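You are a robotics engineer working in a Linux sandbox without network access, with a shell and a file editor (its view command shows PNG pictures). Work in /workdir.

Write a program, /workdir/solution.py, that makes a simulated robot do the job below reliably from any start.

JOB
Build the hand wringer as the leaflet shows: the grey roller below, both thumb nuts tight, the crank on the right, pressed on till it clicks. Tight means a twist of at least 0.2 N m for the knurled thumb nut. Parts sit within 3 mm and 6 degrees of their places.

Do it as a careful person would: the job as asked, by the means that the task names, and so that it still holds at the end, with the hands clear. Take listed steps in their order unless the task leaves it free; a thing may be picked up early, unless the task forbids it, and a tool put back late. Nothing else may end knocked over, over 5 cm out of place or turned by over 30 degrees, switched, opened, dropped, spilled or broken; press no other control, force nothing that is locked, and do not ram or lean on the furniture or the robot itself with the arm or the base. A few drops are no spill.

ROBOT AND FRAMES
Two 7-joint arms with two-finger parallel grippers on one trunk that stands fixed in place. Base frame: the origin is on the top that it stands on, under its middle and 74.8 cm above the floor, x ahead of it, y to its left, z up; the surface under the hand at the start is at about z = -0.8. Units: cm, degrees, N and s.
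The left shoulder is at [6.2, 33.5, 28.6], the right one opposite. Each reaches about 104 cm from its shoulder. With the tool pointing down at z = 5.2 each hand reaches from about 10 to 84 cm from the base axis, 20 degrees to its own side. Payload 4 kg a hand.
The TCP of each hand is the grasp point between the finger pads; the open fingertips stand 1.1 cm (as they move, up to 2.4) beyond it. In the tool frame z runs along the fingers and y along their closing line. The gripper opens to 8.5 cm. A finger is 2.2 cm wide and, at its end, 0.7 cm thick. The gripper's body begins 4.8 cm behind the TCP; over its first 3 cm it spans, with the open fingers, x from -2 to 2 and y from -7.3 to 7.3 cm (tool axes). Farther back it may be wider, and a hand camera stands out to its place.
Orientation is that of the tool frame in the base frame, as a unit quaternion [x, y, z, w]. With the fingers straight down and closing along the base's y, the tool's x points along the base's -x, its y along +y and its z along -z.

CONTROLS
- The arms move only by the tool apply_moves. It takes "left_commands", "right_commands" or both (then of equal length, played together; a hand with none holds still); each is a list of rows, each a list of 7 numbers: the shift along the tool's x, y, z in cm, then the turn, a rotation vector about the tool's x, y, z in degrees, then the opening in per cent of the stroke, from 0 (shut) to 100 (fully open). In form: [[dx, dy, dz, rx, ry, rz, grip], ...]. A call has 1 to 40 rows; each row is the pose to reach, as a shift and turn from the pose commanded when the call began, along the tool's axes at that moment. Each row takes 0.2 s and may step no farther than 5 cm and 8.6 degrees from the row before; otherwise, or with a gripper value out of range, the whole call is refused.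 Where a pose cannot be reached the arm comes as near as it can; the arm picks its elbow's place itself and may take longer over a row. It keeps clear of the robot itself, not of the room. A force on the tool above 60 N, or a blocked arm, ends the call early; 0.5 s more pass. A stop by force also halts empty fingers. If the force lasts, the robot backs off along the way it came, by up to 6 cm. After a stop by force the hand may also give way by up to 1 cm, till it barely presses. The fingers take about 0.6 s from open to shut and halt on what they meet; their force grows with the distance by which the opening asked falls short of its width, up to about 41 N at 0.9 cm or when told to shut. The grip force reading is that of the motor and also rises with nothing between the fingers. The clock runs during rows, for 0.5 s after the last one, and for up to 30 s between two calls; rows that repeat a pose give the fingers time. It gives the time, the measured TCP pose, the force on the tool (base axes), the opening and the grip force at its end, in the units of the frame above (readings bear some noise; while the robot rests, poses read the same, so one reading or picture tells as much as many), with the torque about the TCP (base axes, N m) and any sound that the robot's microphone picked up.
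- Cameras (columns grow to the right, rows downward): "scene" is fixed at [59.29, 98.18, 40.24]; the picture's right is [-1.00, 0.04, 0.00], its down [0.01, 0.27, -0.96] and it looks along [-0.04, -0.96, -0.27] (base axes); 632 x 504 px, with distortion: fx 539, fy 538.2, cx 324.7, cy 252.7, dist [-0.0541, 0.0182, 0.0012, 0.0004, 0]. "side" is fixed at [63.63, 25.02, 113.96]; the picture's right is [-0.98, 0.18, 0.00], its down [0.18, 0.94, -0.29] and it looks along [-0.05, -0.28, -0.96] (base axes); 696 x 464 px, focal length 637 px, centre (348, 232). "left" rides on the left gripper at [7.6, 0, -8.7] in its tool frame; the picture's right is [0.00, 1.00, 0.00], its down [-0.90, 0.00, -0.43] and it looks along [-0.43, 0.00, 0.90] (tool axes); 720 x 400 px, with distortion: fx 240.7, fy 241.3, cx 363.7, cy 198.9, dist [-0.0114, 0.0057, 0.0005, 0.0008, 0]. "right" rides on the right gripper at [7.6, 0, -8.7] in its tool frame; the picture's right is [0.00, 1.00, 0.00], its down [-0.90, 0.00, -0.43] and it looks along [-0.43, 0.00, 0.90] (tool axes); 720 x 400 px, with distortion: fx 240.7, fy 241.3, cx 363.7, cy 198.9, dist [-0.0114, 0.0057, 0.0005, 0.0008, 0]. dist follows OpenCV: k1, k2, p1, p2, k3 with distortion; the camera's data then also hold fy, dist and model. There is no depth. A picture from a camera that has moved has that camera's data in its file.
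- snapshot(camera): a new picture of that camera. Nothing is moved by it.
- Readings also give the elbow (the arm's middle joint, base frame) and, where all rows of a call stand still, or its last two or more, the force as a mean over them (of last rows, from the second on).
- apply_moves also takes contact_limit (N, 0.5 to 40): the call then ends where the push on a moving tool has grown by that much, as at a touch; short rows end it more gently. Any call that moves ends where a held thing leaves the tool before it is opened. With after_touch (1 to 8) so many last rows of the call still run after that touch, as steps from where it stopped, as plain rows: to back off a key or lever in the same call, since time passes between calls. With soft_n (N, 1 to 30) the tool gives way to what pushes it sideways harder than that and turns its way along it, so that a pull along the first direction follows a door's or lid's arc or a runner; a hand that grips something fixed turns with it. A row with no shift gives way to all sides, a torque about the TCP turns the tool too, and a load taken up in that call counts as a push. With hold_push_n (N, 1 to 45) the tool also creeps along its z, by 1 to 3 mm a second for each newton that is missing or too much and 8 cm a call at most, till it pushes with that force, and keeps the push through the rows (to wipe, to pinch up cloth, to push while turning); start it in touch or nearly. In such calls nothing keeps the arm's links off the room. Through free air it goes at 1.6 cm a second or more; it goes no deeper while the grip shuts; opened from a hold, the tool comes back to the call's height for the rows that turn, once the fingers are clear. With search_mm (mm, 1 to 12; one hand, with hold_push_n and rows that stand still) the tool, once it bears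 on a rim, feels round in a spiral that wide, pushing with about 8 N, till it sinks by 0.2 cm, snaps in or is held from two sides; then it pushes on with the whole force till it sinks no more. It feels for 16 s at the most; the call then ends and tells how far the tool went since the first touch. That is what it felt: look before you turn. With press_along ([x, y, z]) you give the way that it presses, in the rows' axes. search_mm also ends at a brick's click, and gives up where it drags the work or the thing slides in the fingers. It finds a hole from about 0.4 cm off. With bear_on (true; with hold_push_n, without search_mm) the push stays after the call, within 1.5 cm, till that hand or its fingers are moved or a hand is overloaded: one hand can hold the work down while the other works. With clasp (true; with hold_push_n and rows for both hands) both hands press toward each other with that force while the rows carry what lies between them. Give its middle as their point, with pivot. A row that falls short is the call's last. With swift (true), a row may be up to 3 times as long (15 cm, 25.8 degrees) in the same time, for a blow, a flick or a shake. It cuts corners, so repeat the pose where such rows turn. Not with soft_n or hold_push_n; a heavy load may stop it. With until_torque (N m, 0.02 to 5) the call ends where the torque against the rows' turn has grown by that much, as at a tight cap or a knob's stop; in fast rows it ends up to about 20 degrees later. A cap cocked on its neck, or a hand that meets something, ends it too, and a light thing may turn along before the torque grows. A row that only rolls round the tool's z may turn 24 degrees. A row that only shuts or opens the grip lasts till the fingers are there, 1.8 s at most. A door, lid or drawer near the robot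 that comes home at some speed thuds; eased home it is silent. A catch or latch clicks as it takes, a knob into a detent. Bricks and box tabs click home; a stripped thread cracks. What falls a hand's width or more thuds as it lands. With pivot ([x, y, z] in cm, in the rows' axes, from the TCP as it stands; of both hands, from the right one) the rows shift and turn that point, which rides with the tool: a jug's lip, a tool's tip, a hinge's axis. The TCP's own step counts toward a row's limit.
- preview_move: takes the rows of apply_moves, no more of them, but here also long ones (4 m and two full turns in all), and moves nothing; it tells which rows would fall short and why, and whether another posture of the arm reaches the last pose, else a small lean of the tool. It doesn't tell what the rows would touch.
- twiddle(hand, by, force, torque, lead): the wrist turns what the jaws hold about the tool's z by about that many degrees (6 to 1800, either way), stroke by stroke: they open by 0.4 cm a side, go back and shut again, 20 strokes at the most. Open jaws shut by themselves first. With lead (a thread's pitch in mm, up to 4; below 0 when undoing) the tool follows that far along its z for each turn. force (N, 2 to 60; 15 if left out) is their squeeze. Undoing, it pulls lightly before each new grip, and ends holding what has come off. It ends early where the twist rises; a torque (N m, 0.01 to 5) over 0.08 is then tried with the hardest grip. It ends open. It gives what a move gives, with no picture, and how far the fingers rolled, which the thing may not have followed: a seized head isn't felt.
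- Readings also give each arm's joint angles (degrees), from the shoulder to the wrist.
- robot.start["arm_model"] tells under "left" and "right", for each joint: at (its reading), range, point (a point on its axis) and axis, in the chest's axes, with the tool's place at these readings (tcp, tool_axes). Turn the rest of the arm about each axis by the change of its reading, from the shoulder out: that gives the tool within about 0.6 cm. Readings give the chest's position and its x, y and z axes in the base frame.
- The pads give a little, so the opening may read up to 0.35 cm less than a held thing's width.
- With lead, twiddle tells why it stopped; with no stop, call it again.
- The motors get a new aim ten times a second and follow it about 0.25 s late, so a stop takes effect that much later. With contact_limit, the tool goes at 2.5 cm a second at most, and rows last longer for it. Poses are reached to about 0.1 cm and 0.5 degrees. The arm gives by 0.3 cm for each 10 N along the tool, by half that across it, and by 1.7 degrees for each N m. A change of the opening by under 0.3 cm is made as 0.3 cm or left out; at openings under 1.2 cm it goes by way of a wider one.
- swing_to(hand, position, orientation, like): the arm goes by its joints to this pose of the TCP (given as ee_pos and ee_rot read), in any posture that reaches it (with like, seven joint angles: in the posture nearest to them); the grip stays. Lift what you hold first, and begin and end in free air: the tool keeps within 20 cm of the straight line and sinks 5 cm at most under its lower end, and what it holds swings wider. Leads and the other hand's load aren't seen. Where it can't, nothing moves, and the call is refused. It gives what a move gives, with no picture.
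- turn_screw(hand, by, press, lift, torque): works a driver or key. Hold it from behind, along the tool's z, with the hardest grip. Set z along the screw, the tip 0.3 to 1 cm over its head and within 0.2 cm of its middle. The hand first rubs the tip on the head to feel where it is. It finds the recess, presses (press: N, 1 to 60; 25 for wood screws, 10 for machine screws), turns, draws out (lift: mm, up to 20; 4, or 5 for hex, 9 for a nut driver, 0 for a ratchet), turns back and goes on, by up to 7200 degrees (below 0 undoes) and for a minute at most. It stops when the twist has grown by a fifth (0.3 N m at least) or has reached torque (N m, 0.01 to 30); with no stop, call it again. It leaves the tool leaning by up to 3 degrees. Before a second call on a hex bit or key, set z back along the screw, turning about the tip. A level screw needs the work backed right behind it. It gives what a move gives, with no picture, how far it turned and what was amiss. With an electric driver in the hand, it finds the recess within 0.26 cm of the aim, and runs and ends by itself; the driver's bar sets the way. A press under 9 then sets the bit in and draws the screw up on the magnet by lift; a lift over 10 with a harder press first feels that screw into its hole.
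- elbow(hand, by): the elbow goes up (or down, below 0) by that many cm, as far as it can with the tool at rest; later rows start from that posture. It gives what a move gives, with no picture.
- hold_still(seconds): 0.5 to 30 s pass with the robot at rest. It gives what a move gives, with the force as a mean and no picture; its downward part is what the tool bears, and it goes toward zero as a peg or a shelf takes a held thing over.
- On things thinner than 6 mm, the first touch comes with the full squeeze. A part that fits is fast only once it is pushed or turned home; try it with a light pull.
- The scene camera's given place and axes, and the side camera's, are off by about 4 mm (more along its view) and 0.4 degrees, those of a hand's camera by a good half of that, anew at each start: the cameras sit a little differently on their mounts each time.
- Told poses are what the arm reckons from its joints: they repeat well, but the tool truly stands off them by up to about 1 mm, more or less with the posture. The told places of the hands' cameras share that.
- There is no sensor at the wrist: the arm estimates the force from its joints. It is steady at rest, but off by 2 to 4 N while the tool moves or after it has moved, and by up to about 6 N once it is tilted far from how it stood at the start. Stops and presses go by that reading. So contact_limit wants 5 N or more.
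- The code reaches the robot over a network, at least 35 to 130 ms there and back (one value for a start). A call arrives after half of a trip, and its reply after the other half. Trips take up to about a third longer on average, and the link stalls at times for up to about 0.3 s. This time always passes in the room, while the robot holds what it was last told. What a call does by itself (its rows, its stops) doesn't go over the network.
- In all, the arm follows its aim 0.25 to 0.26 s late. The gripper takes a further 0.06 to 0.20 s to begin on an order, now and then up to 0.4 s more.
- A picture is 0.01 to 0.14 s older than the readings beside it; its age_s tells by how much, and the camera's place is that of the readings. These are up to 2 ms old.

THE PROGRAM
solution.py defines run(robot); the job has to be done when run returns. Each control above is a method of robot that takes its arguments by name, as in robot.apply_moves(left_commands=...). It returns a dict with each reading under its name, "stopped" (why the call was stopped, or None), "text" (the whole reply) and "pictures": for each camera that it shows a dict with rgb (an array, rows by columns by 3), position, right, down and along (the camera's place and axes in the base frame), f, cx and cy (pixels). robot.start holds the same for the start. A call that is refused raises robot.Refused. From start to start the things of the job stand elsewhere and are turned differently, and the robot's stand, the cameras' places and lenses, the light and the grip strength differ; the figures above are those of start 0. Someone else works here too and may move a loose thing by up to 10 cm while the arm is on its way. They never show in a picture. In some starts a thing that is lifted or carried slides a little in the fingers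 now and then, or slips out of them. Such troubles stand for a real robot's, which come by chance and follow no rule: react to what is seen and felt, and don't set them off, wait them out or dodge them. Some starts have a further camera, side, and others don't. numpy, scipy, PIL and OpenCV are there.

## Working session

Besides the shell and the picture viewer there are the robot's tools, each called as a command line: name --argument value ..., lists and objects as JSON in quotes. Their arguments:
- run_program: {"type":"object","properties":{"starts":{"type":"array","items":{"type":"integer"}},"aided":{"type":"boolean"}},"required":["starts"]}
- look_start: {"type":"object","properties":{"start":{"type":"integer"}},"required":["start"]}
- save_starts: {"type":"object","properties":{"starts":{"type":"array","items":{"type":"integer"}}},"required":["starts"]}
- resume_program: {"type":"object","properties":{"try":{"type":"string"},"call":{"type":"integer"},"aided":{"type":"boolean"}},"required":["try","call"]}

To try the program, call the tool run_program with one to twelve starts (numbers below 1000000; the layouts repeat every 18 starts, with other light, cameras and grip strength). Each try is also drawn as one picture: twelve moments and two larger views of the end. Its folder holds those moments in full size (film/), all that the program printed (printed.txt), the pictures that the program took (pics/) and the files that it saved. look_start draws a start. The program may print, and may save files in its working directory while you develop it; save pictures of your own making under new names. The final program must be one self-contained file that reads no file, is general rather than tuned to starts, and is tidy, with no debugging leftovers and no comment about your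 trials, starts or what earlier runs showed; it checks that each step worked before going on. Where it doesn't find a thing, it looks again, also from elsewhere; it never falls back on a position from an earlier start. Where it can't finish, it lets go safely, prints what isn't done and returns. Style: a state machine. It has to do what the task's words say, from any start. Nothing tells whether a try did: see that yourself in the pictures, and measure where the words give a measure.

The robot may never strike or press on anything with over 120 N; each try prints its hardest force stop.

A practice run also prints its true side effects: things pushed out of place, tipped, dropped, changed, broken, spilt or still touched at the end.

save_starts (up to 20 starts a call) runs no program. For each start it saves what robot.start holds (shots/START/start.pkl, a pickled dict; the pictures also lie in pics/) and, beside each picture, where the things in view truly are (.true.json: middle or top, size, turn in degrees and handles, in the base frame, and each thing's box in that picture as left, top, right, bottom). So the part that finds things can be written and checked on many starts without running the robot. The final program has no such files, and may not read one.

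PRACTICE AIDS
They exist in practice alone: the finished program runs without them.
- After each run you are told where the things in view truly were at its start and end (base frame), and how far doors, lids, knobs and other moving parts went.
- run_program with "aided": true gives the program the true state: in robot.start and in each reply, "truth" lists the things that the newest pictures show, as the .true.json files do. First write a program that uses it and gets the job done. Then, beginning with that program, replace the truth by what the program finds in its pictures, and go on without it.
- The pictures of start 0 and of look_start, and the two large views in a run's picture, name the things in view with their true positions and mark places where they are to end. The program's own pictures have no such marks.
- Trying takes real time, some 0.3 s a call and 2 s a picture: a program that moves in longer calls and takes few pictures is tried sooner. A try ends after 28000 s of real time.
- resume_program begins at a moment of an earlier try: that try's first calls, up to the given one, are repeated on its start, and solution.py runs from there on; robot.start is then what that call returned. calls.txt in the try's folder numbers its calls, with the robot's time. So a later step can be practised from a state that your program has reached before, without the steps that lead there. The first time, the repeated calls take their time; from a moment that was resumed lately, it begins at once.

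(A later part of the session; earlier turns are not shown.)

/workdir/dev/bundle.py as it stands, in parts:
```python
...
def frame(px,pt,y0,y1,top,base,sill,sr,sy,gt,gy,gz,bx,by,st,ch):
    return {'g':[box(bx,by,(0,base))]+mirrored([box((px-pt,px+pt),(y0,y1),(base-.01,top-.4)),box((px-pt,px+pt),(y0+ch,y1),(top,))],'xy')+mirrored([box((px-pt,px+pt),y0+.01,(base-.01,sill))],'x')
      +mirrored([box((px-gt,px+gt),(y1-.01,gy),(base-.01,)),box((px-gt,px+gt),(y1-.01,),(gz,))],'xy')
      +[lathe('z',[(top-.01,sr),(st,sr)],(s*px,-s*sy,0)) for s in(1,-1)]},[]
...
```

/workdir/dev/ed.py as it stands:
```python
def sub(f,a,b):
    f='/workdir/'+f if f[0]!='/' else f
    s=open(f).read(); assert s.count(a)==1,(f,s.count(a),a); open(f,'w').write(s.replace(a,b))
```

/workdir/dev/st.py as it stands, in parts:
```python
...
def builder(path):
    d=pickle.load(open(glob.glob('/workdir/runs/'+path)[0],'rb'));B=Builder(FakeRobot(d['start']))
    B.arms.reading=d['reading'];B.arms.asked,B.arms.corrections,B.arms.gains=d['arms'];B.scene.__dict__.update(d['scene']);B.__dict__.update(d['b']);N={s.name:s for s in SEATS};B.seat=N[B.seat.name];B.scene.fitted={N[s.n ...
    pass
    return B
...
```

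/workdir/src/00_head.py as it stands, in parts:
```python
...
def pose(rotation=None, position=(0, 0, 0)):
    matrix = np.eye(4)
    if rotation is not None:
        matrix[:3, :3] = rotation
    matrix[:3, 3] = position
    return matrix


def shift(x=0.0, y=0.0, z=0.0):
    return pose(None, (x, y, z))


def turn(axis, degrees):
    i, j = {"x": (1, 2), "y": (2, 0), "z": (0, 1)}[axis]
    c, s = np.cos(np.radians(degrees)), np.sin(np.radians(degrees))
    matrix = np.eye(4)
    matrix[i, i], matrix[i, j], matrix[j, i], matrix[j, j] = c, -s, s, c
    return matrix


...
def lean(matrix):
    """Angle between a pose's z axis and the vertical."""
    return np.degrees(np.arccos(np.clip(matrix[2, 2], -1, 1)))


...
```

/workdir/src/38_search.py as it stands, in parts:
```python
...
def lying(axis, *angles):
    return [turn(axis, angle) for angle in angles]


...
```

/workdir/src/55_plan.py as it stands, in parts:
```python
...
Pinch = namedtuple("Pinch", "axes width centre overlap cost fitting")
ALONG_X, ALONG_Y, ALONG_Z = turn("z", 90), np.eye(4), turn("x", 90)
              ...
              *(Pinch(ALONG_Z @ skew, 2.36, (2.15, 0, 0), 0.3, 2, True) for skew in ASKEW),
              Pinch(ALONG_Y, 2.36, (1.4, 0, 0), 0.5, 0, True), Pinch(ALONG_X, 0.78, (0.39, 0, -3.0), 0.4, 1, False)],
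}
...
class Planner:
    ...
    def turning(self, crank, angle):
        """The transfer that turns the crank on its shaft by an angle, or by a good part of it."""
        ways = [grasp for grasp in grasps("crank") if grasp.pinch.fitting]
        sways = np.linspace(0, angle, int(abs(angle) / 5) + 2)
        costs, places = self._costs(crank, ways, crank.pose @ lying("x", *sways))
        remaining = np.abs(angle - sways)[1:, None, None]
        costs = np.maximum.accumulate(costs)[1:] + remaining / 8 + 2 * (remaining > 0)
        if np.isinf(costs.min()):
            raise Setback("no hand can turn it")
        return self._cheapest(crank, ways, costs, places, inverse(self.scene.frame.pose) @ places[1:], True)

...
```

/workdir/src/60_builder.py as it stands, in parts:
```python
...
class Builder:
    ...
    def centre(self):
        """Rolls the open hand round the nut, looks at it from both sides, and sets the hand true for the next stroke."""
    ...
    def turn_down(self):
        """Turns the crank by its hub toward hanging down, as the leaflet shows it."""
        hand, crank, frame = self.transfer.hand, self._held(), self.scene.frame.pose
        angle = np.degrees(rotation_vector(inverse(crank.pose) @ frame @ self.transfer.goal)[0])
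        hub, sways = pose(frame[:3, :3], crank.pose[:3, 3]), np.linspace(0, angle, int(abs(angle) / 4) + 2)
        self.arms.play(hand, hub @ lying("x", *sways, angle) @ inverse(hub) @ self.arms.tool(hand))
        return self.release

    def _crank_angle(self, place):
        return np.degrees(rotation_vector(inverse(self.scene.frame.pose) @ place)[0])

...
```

```bash
cd /workdir/dev; cat > t2.py <<'EOF'
from ed import sub
f='src/55_plan.py'
sub(f,'''              Pinch(ALONG_Y, 2.36, (1.4''','''              *(Pinch(axes, 2.36, (2.15, 0, 0), 0.65, 1.5, False) for axes in lying("x", -45, -22, 22, 45)),
              Pinch(ALONG_Y, 2.36, (1.4''')
sub(f,'if grasp.pinch.fitting]\n        sways','if grasp.pinch.centre[2] == 0]\n        sways')
sub(f,'remaining / 8 + 2 *','remaining / 5 + 2 *')
sub(f,'turns the crank on its shaft by an angle, or by a good part of it.','turns the crank by its hub through an angle, or through a good part of it.')
EOF
python3 t2.py; cat > t.py <<'EOF'
from st import *
for r in('045_start146','045_start156','045_start161','045_start154'):
  for f in sorted(glob.glob(f'../runs/{r}/st*turn_down.pkl'))[:1]:
   for a0 in (None,-120,150):
    B=builder(f[8:]);F=B.scene.frame.pose;t=B.transfer.thing
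    if a0: t.pose=F@shift(*B.seat.position)@turn('x',a0)
    while abs(a:=B._crank_angle(t.pose))>1:
        T=B.planner.turning(t,-a);t.pose=F@T.goal
        print(round(a),'->',round(B._crank_angle(t.pose)),T.hand[0],round(180-lean(T.start@T.grasp.tool)),round(180-lean(t.pose@T.grasp.tool)),end=' | ')
    print()
EOF
python3 t.py
```

```text
73 -> 19 l 15 52 | 19 -> 0 l 15 26 | 
-120 -> -75 l 33 21 | -75 -> -9 l 54 19 | -9 -> 0 l 18 15 | Traceback (most recent call last):
  File "/workdir/dev/t.py", line 8, in <module>
    T=B.planner.turning(t,-a);t.pose=F@T.goal
  File "/workdir/src/55_plan.py", line 109, in turning
    raise Setback("no hand can turn it")
core.Setback: no hand can turn it
```

```bash
cd /workdir && ls runs | tail -20 && wc -l src/*.py && cat dev/cfg.json && cat solution.py | head -30
```

```text
043_start126
043_start127
043_start128
043_start129
043_start131
043_start132
043_start133
043_start134
043_start135
044_start136
044_start137
044_start138
044_start139
044_start140
044_start142
044_start143
045_start146
045_start154
045_start156
045_start161
    93 src/00_head.py
   164 src/10_kin.py
   114 src/20_shapes.py
    95 src/25_parts.py
   149 src/30_view.py
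   202 src/35_fit.py
   132 src/38_search.py
   147 src/40_scene.py
   199 src/50_arms.py
   239 src/55_plan.py
    91 src/58_scout.py
   558 src/60_builder.py
  2183 total
{"save":["choose","recover","inspect","replan","turn_down","drag"]}
import sys; sys.path.insert(0,'/workdir/dev')
from wrap import run
```

```bash
cd /workdir && cat dev/build.sh && cat src/00_head.py src/55_plan.py
```

```text
#!/bin/sh
cd /workdir && cat src/*.py > solution.py && python3 -c "import ast;ast.parse(open('solution.py').read())" && wc -l solution.py
"""Builds the hand wringer with two arms.

Lengths are in cm, angles in degrees, forces in N. A pose is a 4 x 4 matrix. The wringer frame's own
axes are: x to the right (seen from FRONT), y to the back, z up from the board.
"""
import contextlib
import copy
import functools
import itertools
from collections import Counter, namedtuple

import cv2
import numpy as np
from scipy import ndimage
from scipy.spatial import ConvexHull
from scipy.spatial.transform import Rotation

HANDS = ("left", "right")


class Setback(Exception):
    """A step did not work; the state machine looks again and tries anew."""


# ---------------------------------------------------------------- geometry

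def pose(rotation=None, position=(0, 0, 0)):
    matrix = np.eye(4)
    if rotation is not None:
        matrix[:3, :3] = rotation
    matrix[:3, 3] = position
    return matrix


def shift(x=0.0, y=0.0, z=0.0):
    return pose(None, (x, y, z))


def turn(axis, degrees):
    i, j = {"x": (1, 2), "y": (2, 0), "z": (0, 1)}[axis]
    c, s = np.cos(np.radians(degrees)), np.sin(np.radians(degrees))
    matrix = np.eye(4)
    matrix[i, i], matrix[i, j], matrix[j, i], matrix[j, j] = c, -s, s, c
    return matrix


def nudge(step):
    """The pose made of a shift and a rotation vector in radians."""
    return pose(cv2.Rodrigues(np.array(step[3:], float))[0], step[:3])


def inverse(matrix):
    return np.linalg.inv(matrix)


def carry(matrix, points):
    return np.asarray(points, float) @ matrix[:3, :3].T + matrix[:3, 3]


def unit(vectors):
    vectors = np.asarray(vectors, float)
    return vectors / np.maximum(np.linalg.norm(vectors, axis=-1, keepdims=True), 1e-12)


def rotation_vector(matrix):
    return Rotation.from_matrix(matrix[..., :3, :3]).as_rotvec()


def apart(a, b):
    """Distance and angle between two poses."""
    cosine = (np.trace(a[:3, :3].T @ b[:3, :3]) - 1) / 2
    return np.linalg.norm(a[:3, 3] - b[:3, 3]), np.degrees(np.arccos(np.clip(cosine, -1, 1)))


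def lean(matrix):
    """Angle between a pose's z axis and the vertical."""
    return np.degrees(np.arccos(np.clip(matrix[2, 2], -1, 1)))


def line(start, ends, step=4.5, swivel=8.0):
    """Poses along straight lines from start through each of ends."""
    poses = []
    for end in ends:
        distance, angle = apart(start, end)
        count = int(max(1, np.ceil(distance / step), np.ceil(angle / swivel)))
        spin = rotation_vector(inverse(start) @ end)
        for share in np.arange(1, count + 1) / count:
            between = start @ nudge([0, 0, 0, *(spin * share)])
            between[:3, 3] = start[:3, 3] + share * (end[:3, 3] - start[:3, 3])
            poses.append(between)
        start = end
    return poses



# ---------------------------------------------------------------- choosing grasps

# A way to pinch a part: axes whose y is the closing line, how wide it is there, where, how far the fingertips reach
# past that point, how unwelcome that pinch is, and whether the part can be fitted with it.
Pinch = namedtuple("Pinch", "axes width centre overlap cost fitting")
ALONG_X, ALONG_Y, ALONG_Z = turn("z", 90), np.eye(4), turn("x", 90)
ASKEW = lying("x", -20, 20)
ROLLER_PINCHES = [Pinch(ALONG_Y, 4.0, (x, 0, 0), 0.9, abs(x) / 4, True) for x in (-3.5, -2, 0, 2, 3.5)]
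PINCHES = {
    "liner": [Pinch(ALONG_X, 2.3, (0, 0, 6.9), 0.8, 0, True),
              *(Pinch(ALONG_X, 2.3, (0, 0, z), 0.8, 0.2, False) for z in (1.3, 4.1)),
              *(Pinch(ALONG_Y, 3.4, (0, 0, z), 0.2, 1, False) for z in (1.3, 6.9)),
              Pinch(ALONG_Y, 3.4, (0, 0, 4.1), 0.3, 0.5, False),
              *(Pinch(axes @ skew, width + 0.3, (0, 0, 4.1), 0.0, 5, False)
                for axes, width in ((ALONG_X, 2.3), (ALONG_Y, 3.4)) for skew in lying("z", -15, 15))],
    "block": [Pinch(ALONG_X, 2.3, (0, 0, 2.48), 0.5, 0, True), Pinch(ALONG_Y, 3.4, (0, 0, 2.48), 0.4, 0.5, False),
              *(Pinch(axes, 0.95, (0, 0, 4.4), 0.5, 1.5, False) for axes in lying("z", 0, 45, 90, 135)),
              Pinch(ALONG_Z, 5.0, (0, 0, 2.5), 0.3, 2, False)],
    "spring": [Pinch(ALONG_X, 1.9, (0, 0, 1.3), 0.7, 0, True), Pinch(ALONG_X, 1.9, (0, 0, 1.1), 0.0, 1, False),
               Pinch(ALONG_Z, 2.2, (0, 0, 1.1), 0.0, 2, False)],
    "nut": [Pinch(ALONG_X, 2.58, (0, 0, 1.15), 0.65, 0, True), Pinch(ALONG_X, 2.58, (0, 0, 1.2), 0.3, 1, False),
            Pinch(ALONG_X, 2.58, (0, 0, 1.1), 0.0, 3, False), Pinch(ALONG_X, 1.45, (0, 0, 0.3), 0.1, 4, False)],
    "bar": [*(Pinch(ALONG_Y, 1.6, (x, 0, 1.7), overlap, abs(x) / 8 + cost, True)
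              for x in (-2.5, 0, 2.5) for overlap, cost in ((0.7, 0), (0.2, 1))),
            *(Pinch(skew, 2.1, (0, 0, 1.8), 0.3, 4, False) for skew in ASKEW),
            Pinch(ALONG_Y, 2.0, (0, 0, 0.4), 0.5, 1, False), Pinch(ALONG_Z, 2.32, (0, 0, 1.16), 0.6, 1, False),
            *(Pinch(ALONG_X, 2.2, (POST_X, y, 0.39), 0.3, 4, False) for y in (-2.3, 2.3))],
    "grey roller": ROLLER_PINCHES,
    "yellow roller": ROLLER_PINCHES,
    "crank": [Pinch(ALONG_Z, 2.36, (2.15, 0, 0), 0.65, 0, True), Pinch(ALONG_Z, 2.36, (1.9, 0, 0), 0.2, 1, True),
              *(Pinch(ALONG_Z @ skew, 2.36, (2.15, 0, 0), 0.3, 2, True) for skew in ASKEW),
              *(Pinch(axes, 2.36, (2.15, 0, 0), 0.65, 1.5, False) for axes in lying("x", -45, -22, 22, 45)),
              Pinch(ALONG_Y, 2.36, (1.4, 0, 0), 0.5, 0, True), Pinch(ALONG_X, 0.78, (0.39, 0, -3.0), 0.4, 1, False)],
}
# How a part may be put down between two grasps; from some of these it tips on by itself.
PARKING_RESTS = {"liner": lying("x", 0, 90) + lying("y", 90), "block": lying("x", 0, 58) + lying("y", 90),
                 "spring": lying("x", 0, 90), "nut": lying("x", 0, 46, 105, 180), "bar": lying("x", 0, 40, 70, 142),
                 "crank": RESTS["crank"][0] + lying("y", -90)}
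FINGER_PLAY, STROKE = 0.8, 180

Grasp = namedtuple("Grasp", "tool pinch")
Transfer = namedtuple("Transfer", "cost hand thing grasp start goal fitting")


@functools.cache
def grasps(kind):
    """All tool poses, in a part's axes, in which only the finger pads meet it."""
    itself, found = Obstacles([Thing(kind, np.eye(4))]), []
    for pinch, flip, angle in itertools.product(PINCHES[kind], (0, 180), range(-180, 180, 15)):
        tool = (shift(*pinch.centre) @ pinch.axes @ turn("z", flip) @ DOWN @ turn("y", angle)
                @ shift(z=pinch.overlap - fingertip(pinch.width)))
        way_in = [tool @ shift(z=-back) for back in range(4)]
        if itself.tool_clearance(way_in, hand_spheres(pinch.width + 0.5)).min() > 0.12:
            found.append(Grasp(tool, pinch))
    return found


def twins(kind, step=15):
    """Turns that leave a part looking the same."""
    about_z = [turn("z", angle) for angle in range(0, 360, step if kind in ROUND else 180)]
    if kind == "spring":
        return about_z + [shift(z=2.2) @ turn("x", 180) @ twin for twin in about_z]
    if kind.endswith("roller"):
        return [twin @ roll for twin in about_z[:1 + (kind == "grey roller")] for roll in lying("x", 0, -12, 12)]
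    return about_z[:1] if kind == "crank" else about_z


class Planner:
    """Finds the hand and grasp that take a part to its seat, by way of a place on the board where that is needed."""

    REGRASP, STAND_OFF, BACK_OFF, DRAG = 6.0, 6.0, 2.5, 5.0

    def __init__(self, scene, arms):
        self.scene, self.arms = scene, arms
        self.failures = []

    def plan_any(self, things, seat):
        return min((self.plan(thing, seat) for thing in things), key=lambda transfer: transfer.cost)

    def plan(self, thing, seat, held=None):
        """The next transfer of a thing toward its seat; held is the transfer under way, if it is in the fingers."""
        ways = grasps(thing.kind) + ([held.grasp] if held else [])
        picking, starts = self._costs(thing, ways, [thing.pose])
        if held:
            picking[:] = np.inf
            picking[0, -1, HANDS.index(held.hand)] = 0
        fitting, goals = self._costs(thing, ways, self.scene.frame.pose @ seated_poses(seat), seat)
        direct = self._cheapest(thing, ways, picking + fitting, starts, inverse(self.scene.frame.pose) @ goals, True)
        if direct.cost < picking.min() + fitting.min() + self.REGRASP:
            return direct
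        parking, parks = self._costs(thing, ways, self._parks(thing))
        extra = self.REGRASP * (2 if thing.kind.endswith("roller") else 1)
        onward = fitting.min(axis=0)
        for _ in range(2):
            from_park = parking + (parking + onward).min(axis=(1, 2), keepdims=True) + extra
            onward = np.minimum(onward, from_park.min(axis=0))
        return min(direct, self._cheapest(thing, ways, picking + from_park, starts, parks, False), key=lambda t: t.cost)

    def turning(self, crank, angle):
        """The transfer that turns the crank by its hub through an angle, or through a good part of it."""
        ways = [grasp for grasp in grasps("crank") if grasp.pinch.centre[2] == 0]
        sways = np.linspace(0, angle, int(abs(angle) / 5) + 2)
        costs, places = self._costs(crank, ways, crank.pose @ lying("x", *sways))
        remaining = np.abs(angle - sways)[1:, None, None]
        costs = np.maximum.accumulate(costs)[1:] + remaining / 5 + 2 * (remaining > 0)
        if np.isinf(costs.min()):
            raise Setback("no hand can turn it")
        return self._cheapest(crank, ways, costs, places, inverse(self.scene.frame.pose) @ places[1:], True)

    def laying(self, hand, load):
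        """The tool pose that lays a load lowest on a roomy spot of the board, however it sits in the fingers."""
        spheres, tools, heights = np.vstack([load, hand_spheres(self.arms.opening(hand) + FINGER_PLAY)]), [], []
        for spot, yaw, tilt in itertools.product(self._roomy_spots(np.zeros((1, 4))), range(0, 360, 30), range(-45, 46, 5)):
            tool = turn("z", yaw) @ DOWN @ turn("y", tilt) @ shift(*-load[:, :3].mean(axis=0))
            heights.append((spheres[:, 3] - carry(tool, spheres[:, :3])[:, 2]).max())
            tools.append(spot @ shift(z=heights[-1]) @ tool)
        gaps = Obstacles(self.scene.things()).tool_clearance(tools, spheres)
        return tools[np.argmin(3 * np.array(heights) - 3 * gaps + self.strain(hand, np.array(tools)))]

    def dragging(self, thing):
        """The hand, and its first and last pose, whose shut fingertips best draw a thing out into the open."""
        scene, body = self.scene, thing.shape.spheres(shift(z=0.7) @ thing.pose)
        around, middle = Obstacles(scene.things(thing), scene.ground() + scene.unexplored()), body[:, :3].mean(axis=0)
        ways = self.DRAG * np.array(lying("z", *range(0, 360, 15)))[:, :3, 0]
        gaps = np.array([around.tool_clearance([shift(*(share * way)) for way in ways], body, 6)
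                         for share in np.linspace(0, 1, 9)])
        off_board = (np.abs(carry(inverse(scene.board.pose), middle + ways)[:, :2]) - BOARD_HALF + 4).max(axis=1)
        headroom = around.tool_clearance([shift(*(middle + way)) for way in ways], np.array([[0, 0, 5.0, 0]]), 15)
        way = ways[np.argmax(headroom + 20 * (gaps.min(axis=0) - gaps[0]) - 3 * np.maximum(off_board, 0))]
        inner = carry(thing.pose, thing.shape.inner)
        x, y, z = inner[np.linalg.norm(inner - inner.mean(axis=0), axis=1).argmin()]
        top = carry(thing.pose, thing.shape.points)
        top = top[np.linalg.norm(top[:, :2] - (x, y), axis=1) < 1.2, 2].max(initial=z)
        poses = lattice(np.arange(0, 360, 15), np.arange(-50, 51, 10), (-0.8, 0, 0.8))
        tools = np.array([shift(x, y, top) @ turn("z", yaw) @ DOWN @ turn("y", tilt) @ shift(aside, 0, -fingertip(0))
                          for yaw, tilt, aside in poses])
        path = [shift(*offset) @ tools for offset in (2 * UP, 0 * UP, way)]
        tight = self._tightness(np.min([around.tool_clearance(p, hand_spheres(0), 1) for p in path], axis=0), 0.0, 1)
        costs = tight + (poses[:, 1] / 25) ** 2 + np.abs(poses[:, 2])
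        costs = np.array([costs + np.max([self.strain(hand, p) for p in path], axis=0) for hand in HANDS])
        if np.isinf(costs.min()):
            raise Setback("no hand can take it as it lies")
        hand, index = np.unravel_index(costs.argmin(), costs.shape)
        return HANDS[hand], tools[index], shift(*way) @ tools[index]

    @staticmethod
    def _cheapest(thing, ways, costs, starts, goals, fitting):
        place, way, hand = np.unravel_index(costs.argmin(), costs.shape)
        return Transfer(costs.min(), HANDS[hand], thing, ways[way], starts[0, way, hand], goals[place, way, hand], fitting)

    def _roomy_spots(self, spheres, without=None):
        """In each patch of the board, the spot that leaves these spheres and a hand over them the most room."""
        cells = lattice(np.arange(-31, 32, 2), np.arange(-10, 13, 2), (0,))
        spots, patches = self.scene.board.pose @ [shift(*cell) for cell in cells], cells[:, :2] // 16 @ (2, 1)
        around = Obstacles(self.scene.things(without))
        room = around.tool_clearance(spots, spheres, 6)
        usable = (room > 1) & (np.abs(cells[:, None, :2] + spheres[:, :2]) < BOARD_HALF).all(axis=(1, 2))
        room += around.tool_clearance(spots, np.array([[0, 0, 9.0, 0]]), 12) / 2 - np.abs(cells[:, 0]) / 20
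        return [spots[np.where(usable & (patches == patch), room, -np.inf).argmax()] for patch in set(patches[usable])]

    def _parks(self, thing):
        """Poses in which the thing could rest at roomy spots of the board."""
        return [spot @ place for rest in PARKING_RESTS.get(thing.kind, [np.eye(4)])
                for place in lying("z", *range(0, 360, 30)) @ resting(thing.kind, rest, np.zeros(1))[0]
                for spot in self._roomy_spots(thing.shape.spheres(place), thing)]

    def _costs(self, thing, ways, places, seat=None):
        """The cost of holding the thing by (place, grasp, hand), and the twin pose of the place that goes with it."""
        scene, poses = self.scene, np.array(places)[:, None] @ twins(thing.kind, 15 if len(places) == 1 else 180)
        tools = poses[:, :, None] @ [grasp.tool for grasp in ways]
        raised, rolled, steep = np.moveaxis(np.degrees(np.arcsin(np.clip(tools[..., 2, :3], -1, 1))), -1, 0)
        slant = 90 + steep
        costs = np.where(slant < 63, (slant / 35) ** 2 + np.abs(rolled) / 12, np.inf) + [g.pinch.cost for g in ways]
        things, ground = Obstacles(scene.things(thing), scene.unexplored()), Obstacles(boxes=scene.ground())
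        if seat:
            long = thing.shape.radius > 8
            costs += np.abs(raised - 22 * long) / (15 if long else 60)
            costs[..., [not grasp.pinch.fitting for grasp in ways]] = np.inf
            costs[(slant > 1) & (seat.kind == "nut")] = np.inf
            away = scene.frame.pose[:3, :3] @ way_out(seat) * hover_distance(seat)
        else:
            away = 3 * UP
        widths = np.array([grasp.pinch.width for grasp in ways])
        for width in set(widths):
            chosen = np.isfinite(costs) & (widths == width)
            spheres = hand_spheres(width + FINGER_PLAY)
            spheres[spheres[:, 2] < -9, 3] += 1.5 if seat and seat.kind == "crank" else 0.6
            costs[chosen] += self._tightness(ground.tool_clearance(tools[chosen], spheres, 0.6), 0.18, 0.6)
            chosen &= np.isfinite(costs)
            path = [shift(*(share * away)) @ tools[chosen] for share in np.linspace(0, 1, 8 if seat else 1)]
            path += [tools[chosen] @ shift(z=-back) for back in (2, 4, self.STAND_OFF)]
            costs[chosen] += self._tightness(np.min([things.tool_clearance(p, spheres, 1) for p in path], axis=0), 0.1, 1)
        chosen, both = np.isfinite(costs), np.stack([costs, costs], axis=-1)
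        path = (shift(*away) @ tools[chosen], tools[chosen] @ shift(z=-self.STAND_OFF))
        for index, hand in enumerate(HANDS):
            kinematics = self.arms.kinematics[hand]
            both[chosen, index] += np.max([self.strain(hand, tools[chosen]), *map(kinematics.strain, path)], axis=0)
            if seat and seat.kind == "nut":
                wrist = kinematics.signs[6] * kinematics.postures(tools[chosen], (0,))[0][:, 0, 6]
                both[chosen, index] += np.abs(wrist + STROKE / 2) / 20
            if seat and seat.kind == "crank":
                pressing = kinematics.postures(scene.frame.pose @ shift(15, 0, 9) @ DOWN)[0][0, 0]
                both[..., index] += self.backstop(other(hand), self.arms.body(hand, pressing))[0]
        return both.min(axis=1), poses[np.arange(len(poses))[:, None, None], both.argmin(axis=1)]

    @staticmethod
    def _tightness(gaps, least, ample):
        return np.where(gaps >= least, 2 * (ample - gaps) / (ample - least), np.inf)

    def strain(self, hand, tools):
        """How hard tool poses are to reach past the tall things and the other arm; those that failed count more."""
        kinematics, idle = self.arms.kinematics[hand], other(hand)
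        costs = kinematics.strain(tools)
        within = np.isfinite(costs)
        centres, radii = kinematics.spheres(kinematics.postures(tools[within], (0,))[0][:, 0], NO_SPHERES)
        resting_arm = [(shift(x, y, 60), (7, 7, 25)) for x, y, _ in (self.arms.kinematics[idle].shoulder, AT_REST[idle][:3, 3])]
        tall = Obstacles([thing for thing in self.scene.things() if thing.shape.high[2] > 15], resting_arm)
        across = -centres[:, -1, 1] * np.sign(kinematics.shoulder[1])
        costs[within] += self._tightness(tall.clearance(centres, radii, 5), 0.8, 5) + np.maximum(across, 0) / 20
        for failed in (tool for failed_hand, tool in self.failures if failed_hand == hand):
            alike = (tools[:, :3, :3] * failed[:3, :3]).sum(axis=(1, 2)) > 1 + 2 * np.cos(np.radians(20))
            costs += 5 * (alike & (np.linalg.norm(tools[:, :3, 3] - failed[:3, 3], axis=1) < 3))
        return costs

    def backstop(self, hand, other_arm):
        """The cost and pose with which a hand's shut fingers best stand against the left end of the crank's shaft."""
        frame, kinematics, spheres = self.scene.frame.pose, self.arms.kinematics[hand], hand_spheres(0)
        tools = frame @ [shift(-10.9, 0, 7.9) @ turn("x", sway) @ turn("y", -tilt) @ DOWN @ shift(0.8, 0, -fingertip(0))
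                         @ turn("z", roll) for sway, tilt, roll
                         in lattice(np.arange(-75, 76, 15), np.arange(10, 71, 10), np.arange(0, 360, 90))]
        around = Obstacles(self.scene.things(), self.scene.ground() + self.scene.unexplored())
        between = Obstacles(spheres=other_arm).clearance(
            *kinematics.spheres(kinematics.postures(tools, (0,))[0][:, 0], spheres), 6)
        costs = (np.maximum(self.strain(hand, tools), self.strain(hand, shift(*(-self.BACK_OFF * frame[:3, 0])) @ tools))
                 + self._tightness(between, 1.5, 6) + np.abs(tools[:, :3, 2] @ frame[:3, 1])
                 + self._tightness(around.tool_clearance(tools, spheres[spheres[:, 2] < -1.5]), 0.25, 3))
        return costs.min(), tools[costs.argmin()]
```

```bash
cd /workdir && sed -n 1,330p src/60_builder.py
```

```text
# ---------------------------------------------------------------- the state machine

class Builder:
    """Each state is a method that does one step, checks it and returns the next state."""

    PATIENCE = 16
    TOUCH = 8.0
    STIFFNESS = 20.0

    def __init__(self, robot):
        self.arms = Arms(robot)
        self.scene = Scene([self.arms.kinematics[hand].shoulder for hand in HANDS])
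        self.planner = Planner(self.scene, self.arms)
        self.scout = Scout(self.scene, self.arms, self.planner)
        self.first_views = [self.arms.view(camera, robot.start["pictures"][camera]) for camera in (*HANDS, "scene")]
        self.seat = SEATS[0]
        self.transfer = self.in_hand = self.sought = self.wound_back = None
        self.setbacks = self.attempts = self.surveys = 0
        self.backed = self.clicked = self.tight = False

    def run(self):
        state = self.find_frame
        while state:
            try:
                state = state()
            except Setback as setback:
                print(f"{self.seat.name}: {setback}")
                self.setbacks += 1
                state = self.recover if self.setbacks < self.PATIENCE else self.give_up

    # ---- finding things

    def find_frame(self):
        if self.scene.find_frame(self.first_views):
            return self.first_survey
        self.setbacks += 3
        return self.look_elsewhere if self.setbacks < self.PATIENCE else self.give_up

    def look_elsewhere(self):
        self.first_views = []
        for hand, side in zip(HANDS, (1, -1)):
            x, y, yaw = self.arms.random.uniform((38, 18, -70), (55, 30, 70))
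            obstacles = Obstacles(self.scene.fixed, [(np.eye(4), (200, 200, 27))], self.arms.body(other(hand)))
            self.arms.travel(hand, shift(x, side * y, 34) @ turn("z", yaw) @ DOWN, [obstacles], hand_spheres(FULL_OPENING))
        self.first_views = [self.arms.view(camera) for camera in (*HANDS, "scene")]
        return self.find_frame

    def first_survey(self):
        """Looks over the board, and tunes the cameras' colours and mounts to what is known of it."""
        views = self.scout.survey()
        every = views + self.first_views
        for camera in (*HANDS, "scene"):
            self.arms.gains[camera] = 128 / self.scene.board_colour([view for view in every if view.camera == camera])
        for view in every:
            view.balance(self.arms.gains[view.camera])
        calibrate([self.scene.frame, self.scene.board], [v for v in every if v.camera in HANDS], self.arms.corrections)
        self.scene.find_fixtures(every)
        self.scene.find_parts(views, thorough=False)
        self.surveys += 1
        return self.choose

    def survey(self):
        views = self.scout.survey()
        if not (self.scene.follow_frame(views) or self.scene.find_frame(views)):
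            raise Setback("the frame is not to be seen")
        self.scene.loose = []
        self.scene.find_parts(views)
        self.surveys += 1
        if not (any(thing.kind == self.seat.kind for thing in self.scene.loose) or self._found_at_seat()):
            self.scene.phantoms, self.setbacks = [], self.setbacks + 2
            raise Setback("it is not to be seen")
        return self.choose

    def inspect(self):
        """Looks closely where a part was last believed to be: first at that place, then round it."""
        thing, scene = self.sought, self.scene
        self.scout.shun(thing)
        x, y, z = carry(inverse(scene.frame.pose), thing.middle)
        if abs(x) < 16 and abs(y) < 6 and z > 2.5 and thing.kind == self.seat.kind and self._found_at_seat():
            self.sought = None
            return self.choose
        centre, views = carry(scene.frame.pose, (x, y, 1.5)), []
        for radius in (5, 14):
            views += self.scout.inspect(centre, radius)
            known = list(scene.loose)
            scene.find_parts(views, centre, radius + thing.shape.radius)
            for found in [found for found in scene.loose if found not in known]:
                again = found.kind == thing.kind and np.linalg.norm(found.middle - thing.middle) < 0.4
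                if found.score < FOUND and not again:
                    scene.loose.remove(found)
                found.score = max(found.score, SURE)
            if any(found.kind == thing.kind and found not in known for found in scene.loose):
                break
        else:
            scene.phantoms.append(thing)
        self.sought = None
        return self.choose

    def _found_at_seat(self):
        views = self.scout.inspect(carry(self.scene.frame.pose, (self.seat.position[0], 0, 11)), 5)
        self.scene.follow_frame(views)
        thing = self.scene.find_at_seat(self.seat, views)
        if thing.score < FOUND:
            return False
        thing.score = SURE
        if self._is_home(thing):
            self._done(thing)
        else:
            self.scene.loose.append(thing)
        return True

    def _is_home(self, thing):
        """Whether a part that is seen at its seat needs nothing more; a picture cannot tell that of a nut."""
        if thing.kind == "crank":
            hangs = abs(self._crank_angle(thing.pose)) < min(2 + self.setbacks, 5)
            return self.clicked and hangs and thing.score > LIKELY and self._on_its_way(thing.pose)
        return thing.kind != "nut" and self.scene.is_seated(self.seat, thing)

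    def choose(self):
        """Takes the leaflet's next step, once every part has been seen well enough."""
        scene, self.scout.shunned = self.scene, Obstacles()
        if len(scene.fitted) == len(SEATS):
            return self.finish
        if self.setbacks >= self.PATIENCE:
            return self.give_up
        self.seat = next(seat for seat in SEATS if seat not in scene.fitted)
        doubtful = [thing for thing in scene.loose if thing.score < SURE]
        if doubtful:
            return self._lose(doubtful[0])
        parts = [thing for thing in scene.loose if thing.kind == self.seat.kind]
        if not parts or (scene.missing() and self.surveys < 2):
            return self.survey
        parts = [thing for thing in parts if self._on_its_way(thing.pose)] or parts
        self.clicked = self.clicked and self._on_its_way(parts[0].pose)
        if self.clicked:
            self.transfer = self.planner.turning(parts[0], -self._crank_angle(parts[0].pose))
        else:
            self.transfer = self.planner.plan_any(parts, self.seat)
        self.setbacks += 0.5
        return self.drag if np.isinf(self.transfer.cost) else self.approach

    def drag(self):
        """No grasp fits the part where it lies: draws it out into the open under the fingertips."""
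        self._lose(self.transfer.thing)
        hand, first, last = self.planner.dragging(self.transfer.thing)
        self.transfer = self.transfer._replace(hand=hand)
        self.scout.rest(other(hand))
        self.scout.go(hand, shift(z=2) @ first, 0, then=[first, last])
        self.arms.move(hand, shift(z=-0.5) @ first, step=0.15, contact_limit=5)
        self.arms.move(hand, last @ inverse(first) @ self.arms.tool(hand), step=0.3, contact_limit=2 * self.TOUCH)
        self._shift_hand(hand, 2 * UP)
        raise Setback("it lay where no hand could take it")

    def _lose(self, thing):
        self.scene.loose = [known for known in self.scene.loose if known is not thing]
        self.sought, self.in_hand = thing, None
        return self.inspect

    def _on_its_way(self, place):
        out, aside, askew = self.scene.misfit(self.seat, place)
        return -0.5 < out < entry_distance(self.seat) - 0.1 and aside < 0.4 and askew < 14

    # ---- picking up

    def approach(self):
        """Goes to stand off the part and looks whether, and just where, it still lies."""
        _, hand, thing, grasp, start, goal, _ = self.transfer
        tool = start @ grasp.tool
        onward = self.scene.frame.pose @ goal @ grasp.tool if self.clicked else shift(z=3) @ tool
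        self.scout.rest(other(hand))
        self.scout.go(hand, tool @ shift(z=-Planner.STAND_OFF), self._widest_opening(tool), then=[tool, onward])
        steps = np.linspace(-1, 1, 15)
        seen = search(thing.kind, [self.arms.view(hand)], self.scene.things(thing), [start], lattice(steps, steps, (0,)),
                      (0.5, 0.5, 0.05, 2, 2, 10), slack=2)
        if seen.score < LIKELY:
            return self._lose(thing)
        distance, angle = apart(seen.pose, start)
        thing.pose = seen.pose
        return self.grip if distance < 0.45 and angle < 8 else self.choose

    def _widest_opening(self, tool):
        around = Obstacles(self.scene.things(self.transfer.thing), self.scene.ground())
        openings = self.transfer.grasp.pinch.width + np.arange(2.0, FINGER_PLAY - 0.1, -0.3)
        gaps = [around.tool_clearance([tool, tool @ shift(z=-2)], hand_spheres(opening), 0.4).min() for opening in openings]
        return openings[np.argmax(gaps)]

    def grip(self):
        _, hand, thing, grasp, _, _, fitting = self.transfer
        tool = thing.pose @ grasp.tool
        way_in = line(self.arms.tool(hand), [tool @ shift(z=-4.5), tool @ shift(z=-1)])
        self.arms.play(hand, way_in + line(way_in[-1], [tool], 0.25), contact_limit=self.TOUCH)
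        x, y, z = (inverse(self.arms.tool(hand)) @ tool)[:3, 3]
        if np.linalg.norm([x, y, z]) < 0.35:
            self.arms.set_fingers(hand, 0)
        self._lose(thing)
        if not self._holding():
            self.planner.failures.append((hand, tool))
            raise Setback("the fingers did not close on it as expected")
        self.in_hand, self.sought, self.attempts = shift(x, 0, z) @ inverse(grasp.tool), None, 0
        if self.clicked:
            return self.turn_down
        if not (fitting and self._on_its_way(thing.pose)):
            return self.lift
        goals = [place @ twin for place in seated_poses(self.seat) for twin in twins(thing.kind)]
        nearest = min(goals, key=lambda goal: apart(self.scene.frame.pose @ goal, thing.pose)[1])
        self.transfer = self.transfer._replace(goal=nearest)
        return self.back_up if thing.kind == "crank" else self.insert

    def _holding(self):
        hand, pinch = self.transfer.hand, self.transfer.grasp.pinch
        return self.arms.asked[hand] == 0 and abs(self.arms.opening(hand) - pinch.width) < (0.35 if pinch.fitting else 0.6)

    def _held(self):
        """The held part where it is now."""
        if not self._holding():
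            raise Setback("it slipped out of the fingers")
        self.transfer.thing.pose = self.arms.tool(self.transfer.hand) @ self.in_hand
        return self.transfer.thing

    def lift(self):
        self._draw_clear()
        return self.carry_over

    def _draw_clear(self):
        """Takes the held part straight out of the frame, or off the board."""
        hand, part = self.transfer.hand, self._held()
        x, y, z = carry(inverse(self.scene.frame.pose) @ part.pose, part.shape.corners).T
        out, aside, _ = self.scene.misfit(self.seat, part.pose)
        if aside < 1:
            self._shift_hand(hand, max(hover_distance(self.seat) - out, 0) * self._way_out())
        else:
            in_frame = ((np.abs(x) < 11.5) & (np.abs(y) < 3)).any()
            self._shift_hand(hand, max((STUD_TOP + 1.5 if in_frame else 6) - z.min(), 0) * UP)

    def _way_out(self):
        return self.scene.frame.pose[:3, :3] @ way_out(self.seat)

    def _shift_hand(self, hand, offset, **options):
        """Moves straight by the offset, or by as much of it as the arm reaches."""
        tool = self.arms.tool(hand)
        for share in (1, 0.75, 0.5, 0.25):
            tools = line(tool, [shift(*(min(share, 0.2) * offset)) @ tool, shift(*(share * offset)) @ tool], 2.0)
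            if self.arms.kinematics[hand].follow(self.arms.joints(hand), tools) is not None:
                break
        return self.arms.play(hand, tools, **options)

    # ---- carrying

    def _tool_at(self, out):
        """The tool pose that holds the part so far out of its goal."""
        if not self.transfer.fitting:
            return shift(z=out) @ self.transfer.goal @ inverse(self.in_hand)
        return shift(*(out * self._way_out())) @ self.scene.frame.pose @ self.transfer.goal @ inverse(self.in_hand)

    def _measure(self):
        """Fits the held part and the frame in one picture, so that the camera's own errors cancel."""
        hand, kind, (grasp, pinch) = self.transfer.hand, self._held().kind, self.transfer.grasp
        views, others = [self.arms.view(hand)], self.scene.things()
        axes = self.arms.tool(hand) @ shift(z=fingertip(pinch.width) - pinch.overlap)
        near, far = np.linspace(-0.2, 0.2, 9), np.linspace(-1.2, 1.2, 25)
        seen = search(kind, views, others, [self.arms.tool(hand) @ inverse(grasp)],
                      lattice(near, near / 2, (0,)) @ axes[:3, :3].T, (0.08, 0.05, 0.06, 0.5, 1.5, 0.5), axes, slack=1)
        slid = search(kind, views, others, axes @ lying("y", *range(-24, 25, 4)) @ inverse(axes) @ seen.pose,
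                      lattice(far, (0,), far) @ axes[:3, :3].T, (0.3, 0.03, 0.3, 0.5, 5, 0.5), axes)
        change = np.linalg.norm(slid.middle - seen.middle) + apart(slid.pose, seen.pose)[1] / 25
        if slid.score > seen.score + (0.1 if kind == "spring" else 0.04) * (1 + change):
            seen = slid
        self.in_hand = inverse(self.arms.tool(hand)) @ seen.pose
        if self.transfer.fitting and not self.scene.follow_frame(views, [seen]):
            self.scene.find_frame(views + [self.arms.view(camera) for camera in (other(hand), "scene")])
            raise Setback("the frame is not where it stood")

    def _has_slid(self):
        distance, angle = apart(inverse(self.in_hand), self.transfer.grasp.tool)
        return distance > 0.35 or angle > 6

    def carry_over(self):
        hand, fitting = self.transfer.hand, self.transfer.fitting
        self.scout.go(hand, self._tool_at(hover_distance(self.seat) if fitting else 3),
                      load=self._held().shape.spheres(self.in_hand), then=[self._tool_at(0)])
        self._measure()
        if self._has_slid():
            return self.replan
        if not fitting:
            return self.set_down
        return self.back_up if self.seat.kind == "crank" else self.align

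    def replan(self):
        """Plans anew for the part as it now sits in the fingers."""
        self.transfer = self.transfer._replace(grasp=self.transfer.grasp._replace(tool=inverse(self.in_hand)))
        transfer = self.planner.plan(self._held(), self.seat, self.transfer)
        if np.isinf(transfer.cost):
            return self.lay_down
        self.transfer, self.attempts = transfer, 0
        return self.carry_over

    def lay_down(self):
        """Lays the part on the board as well as it can be, held as it is."""
        hand, load = self.transfer.hand, self._held().shape.spheres(self.in_hand)
        tool = self.planner.laying(hand, load)
        self.scout.go(hand, shift(z=2) @ tool, load=load, then=[tool])
        self.transfer.thing.pose = tool @ self.in_hand
        self._free_hand()
        return self._lose(self.transfer.thing)

    def set_down(self):
        hand = self.transfer.hand
        way_down = line(self.arms.tool(hand), [self._tool_at(2), self._tool_at(0.5)])
        self.arms.play(hand, way_down + line(way_down[-1], [self._tool_at(-0.3)], 0.1), contact_limit=5)
        part = self._held()
        self._let_go(hand)
        steps = np.linspace(-0.6, 0.6, 9)
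        seen = search(part.kind, [self.arms.view(hand)], self.scene.things(), [self.transfer.goal], lattice(steps, steps, (0,)))
        if seen.score < FOUND:
            return self._lose(part)
        seen.score = SURE
        self.scene.loose.append(seen)
        return self.choose

    def _let_go(self, hand):
        self.in_hand = None
        self.arms.set_fingers(hand, self.arms.opening(hand) + FINGER_PLAY)
        self._shift_hand(hand, -Planner.STAND_OFF * self.arms.tool(hand)[:3, 2])

    # ---- putting in place

    def align(self):
        hand, entry = self.transfer.hand, entry_distance(self.seat)
```

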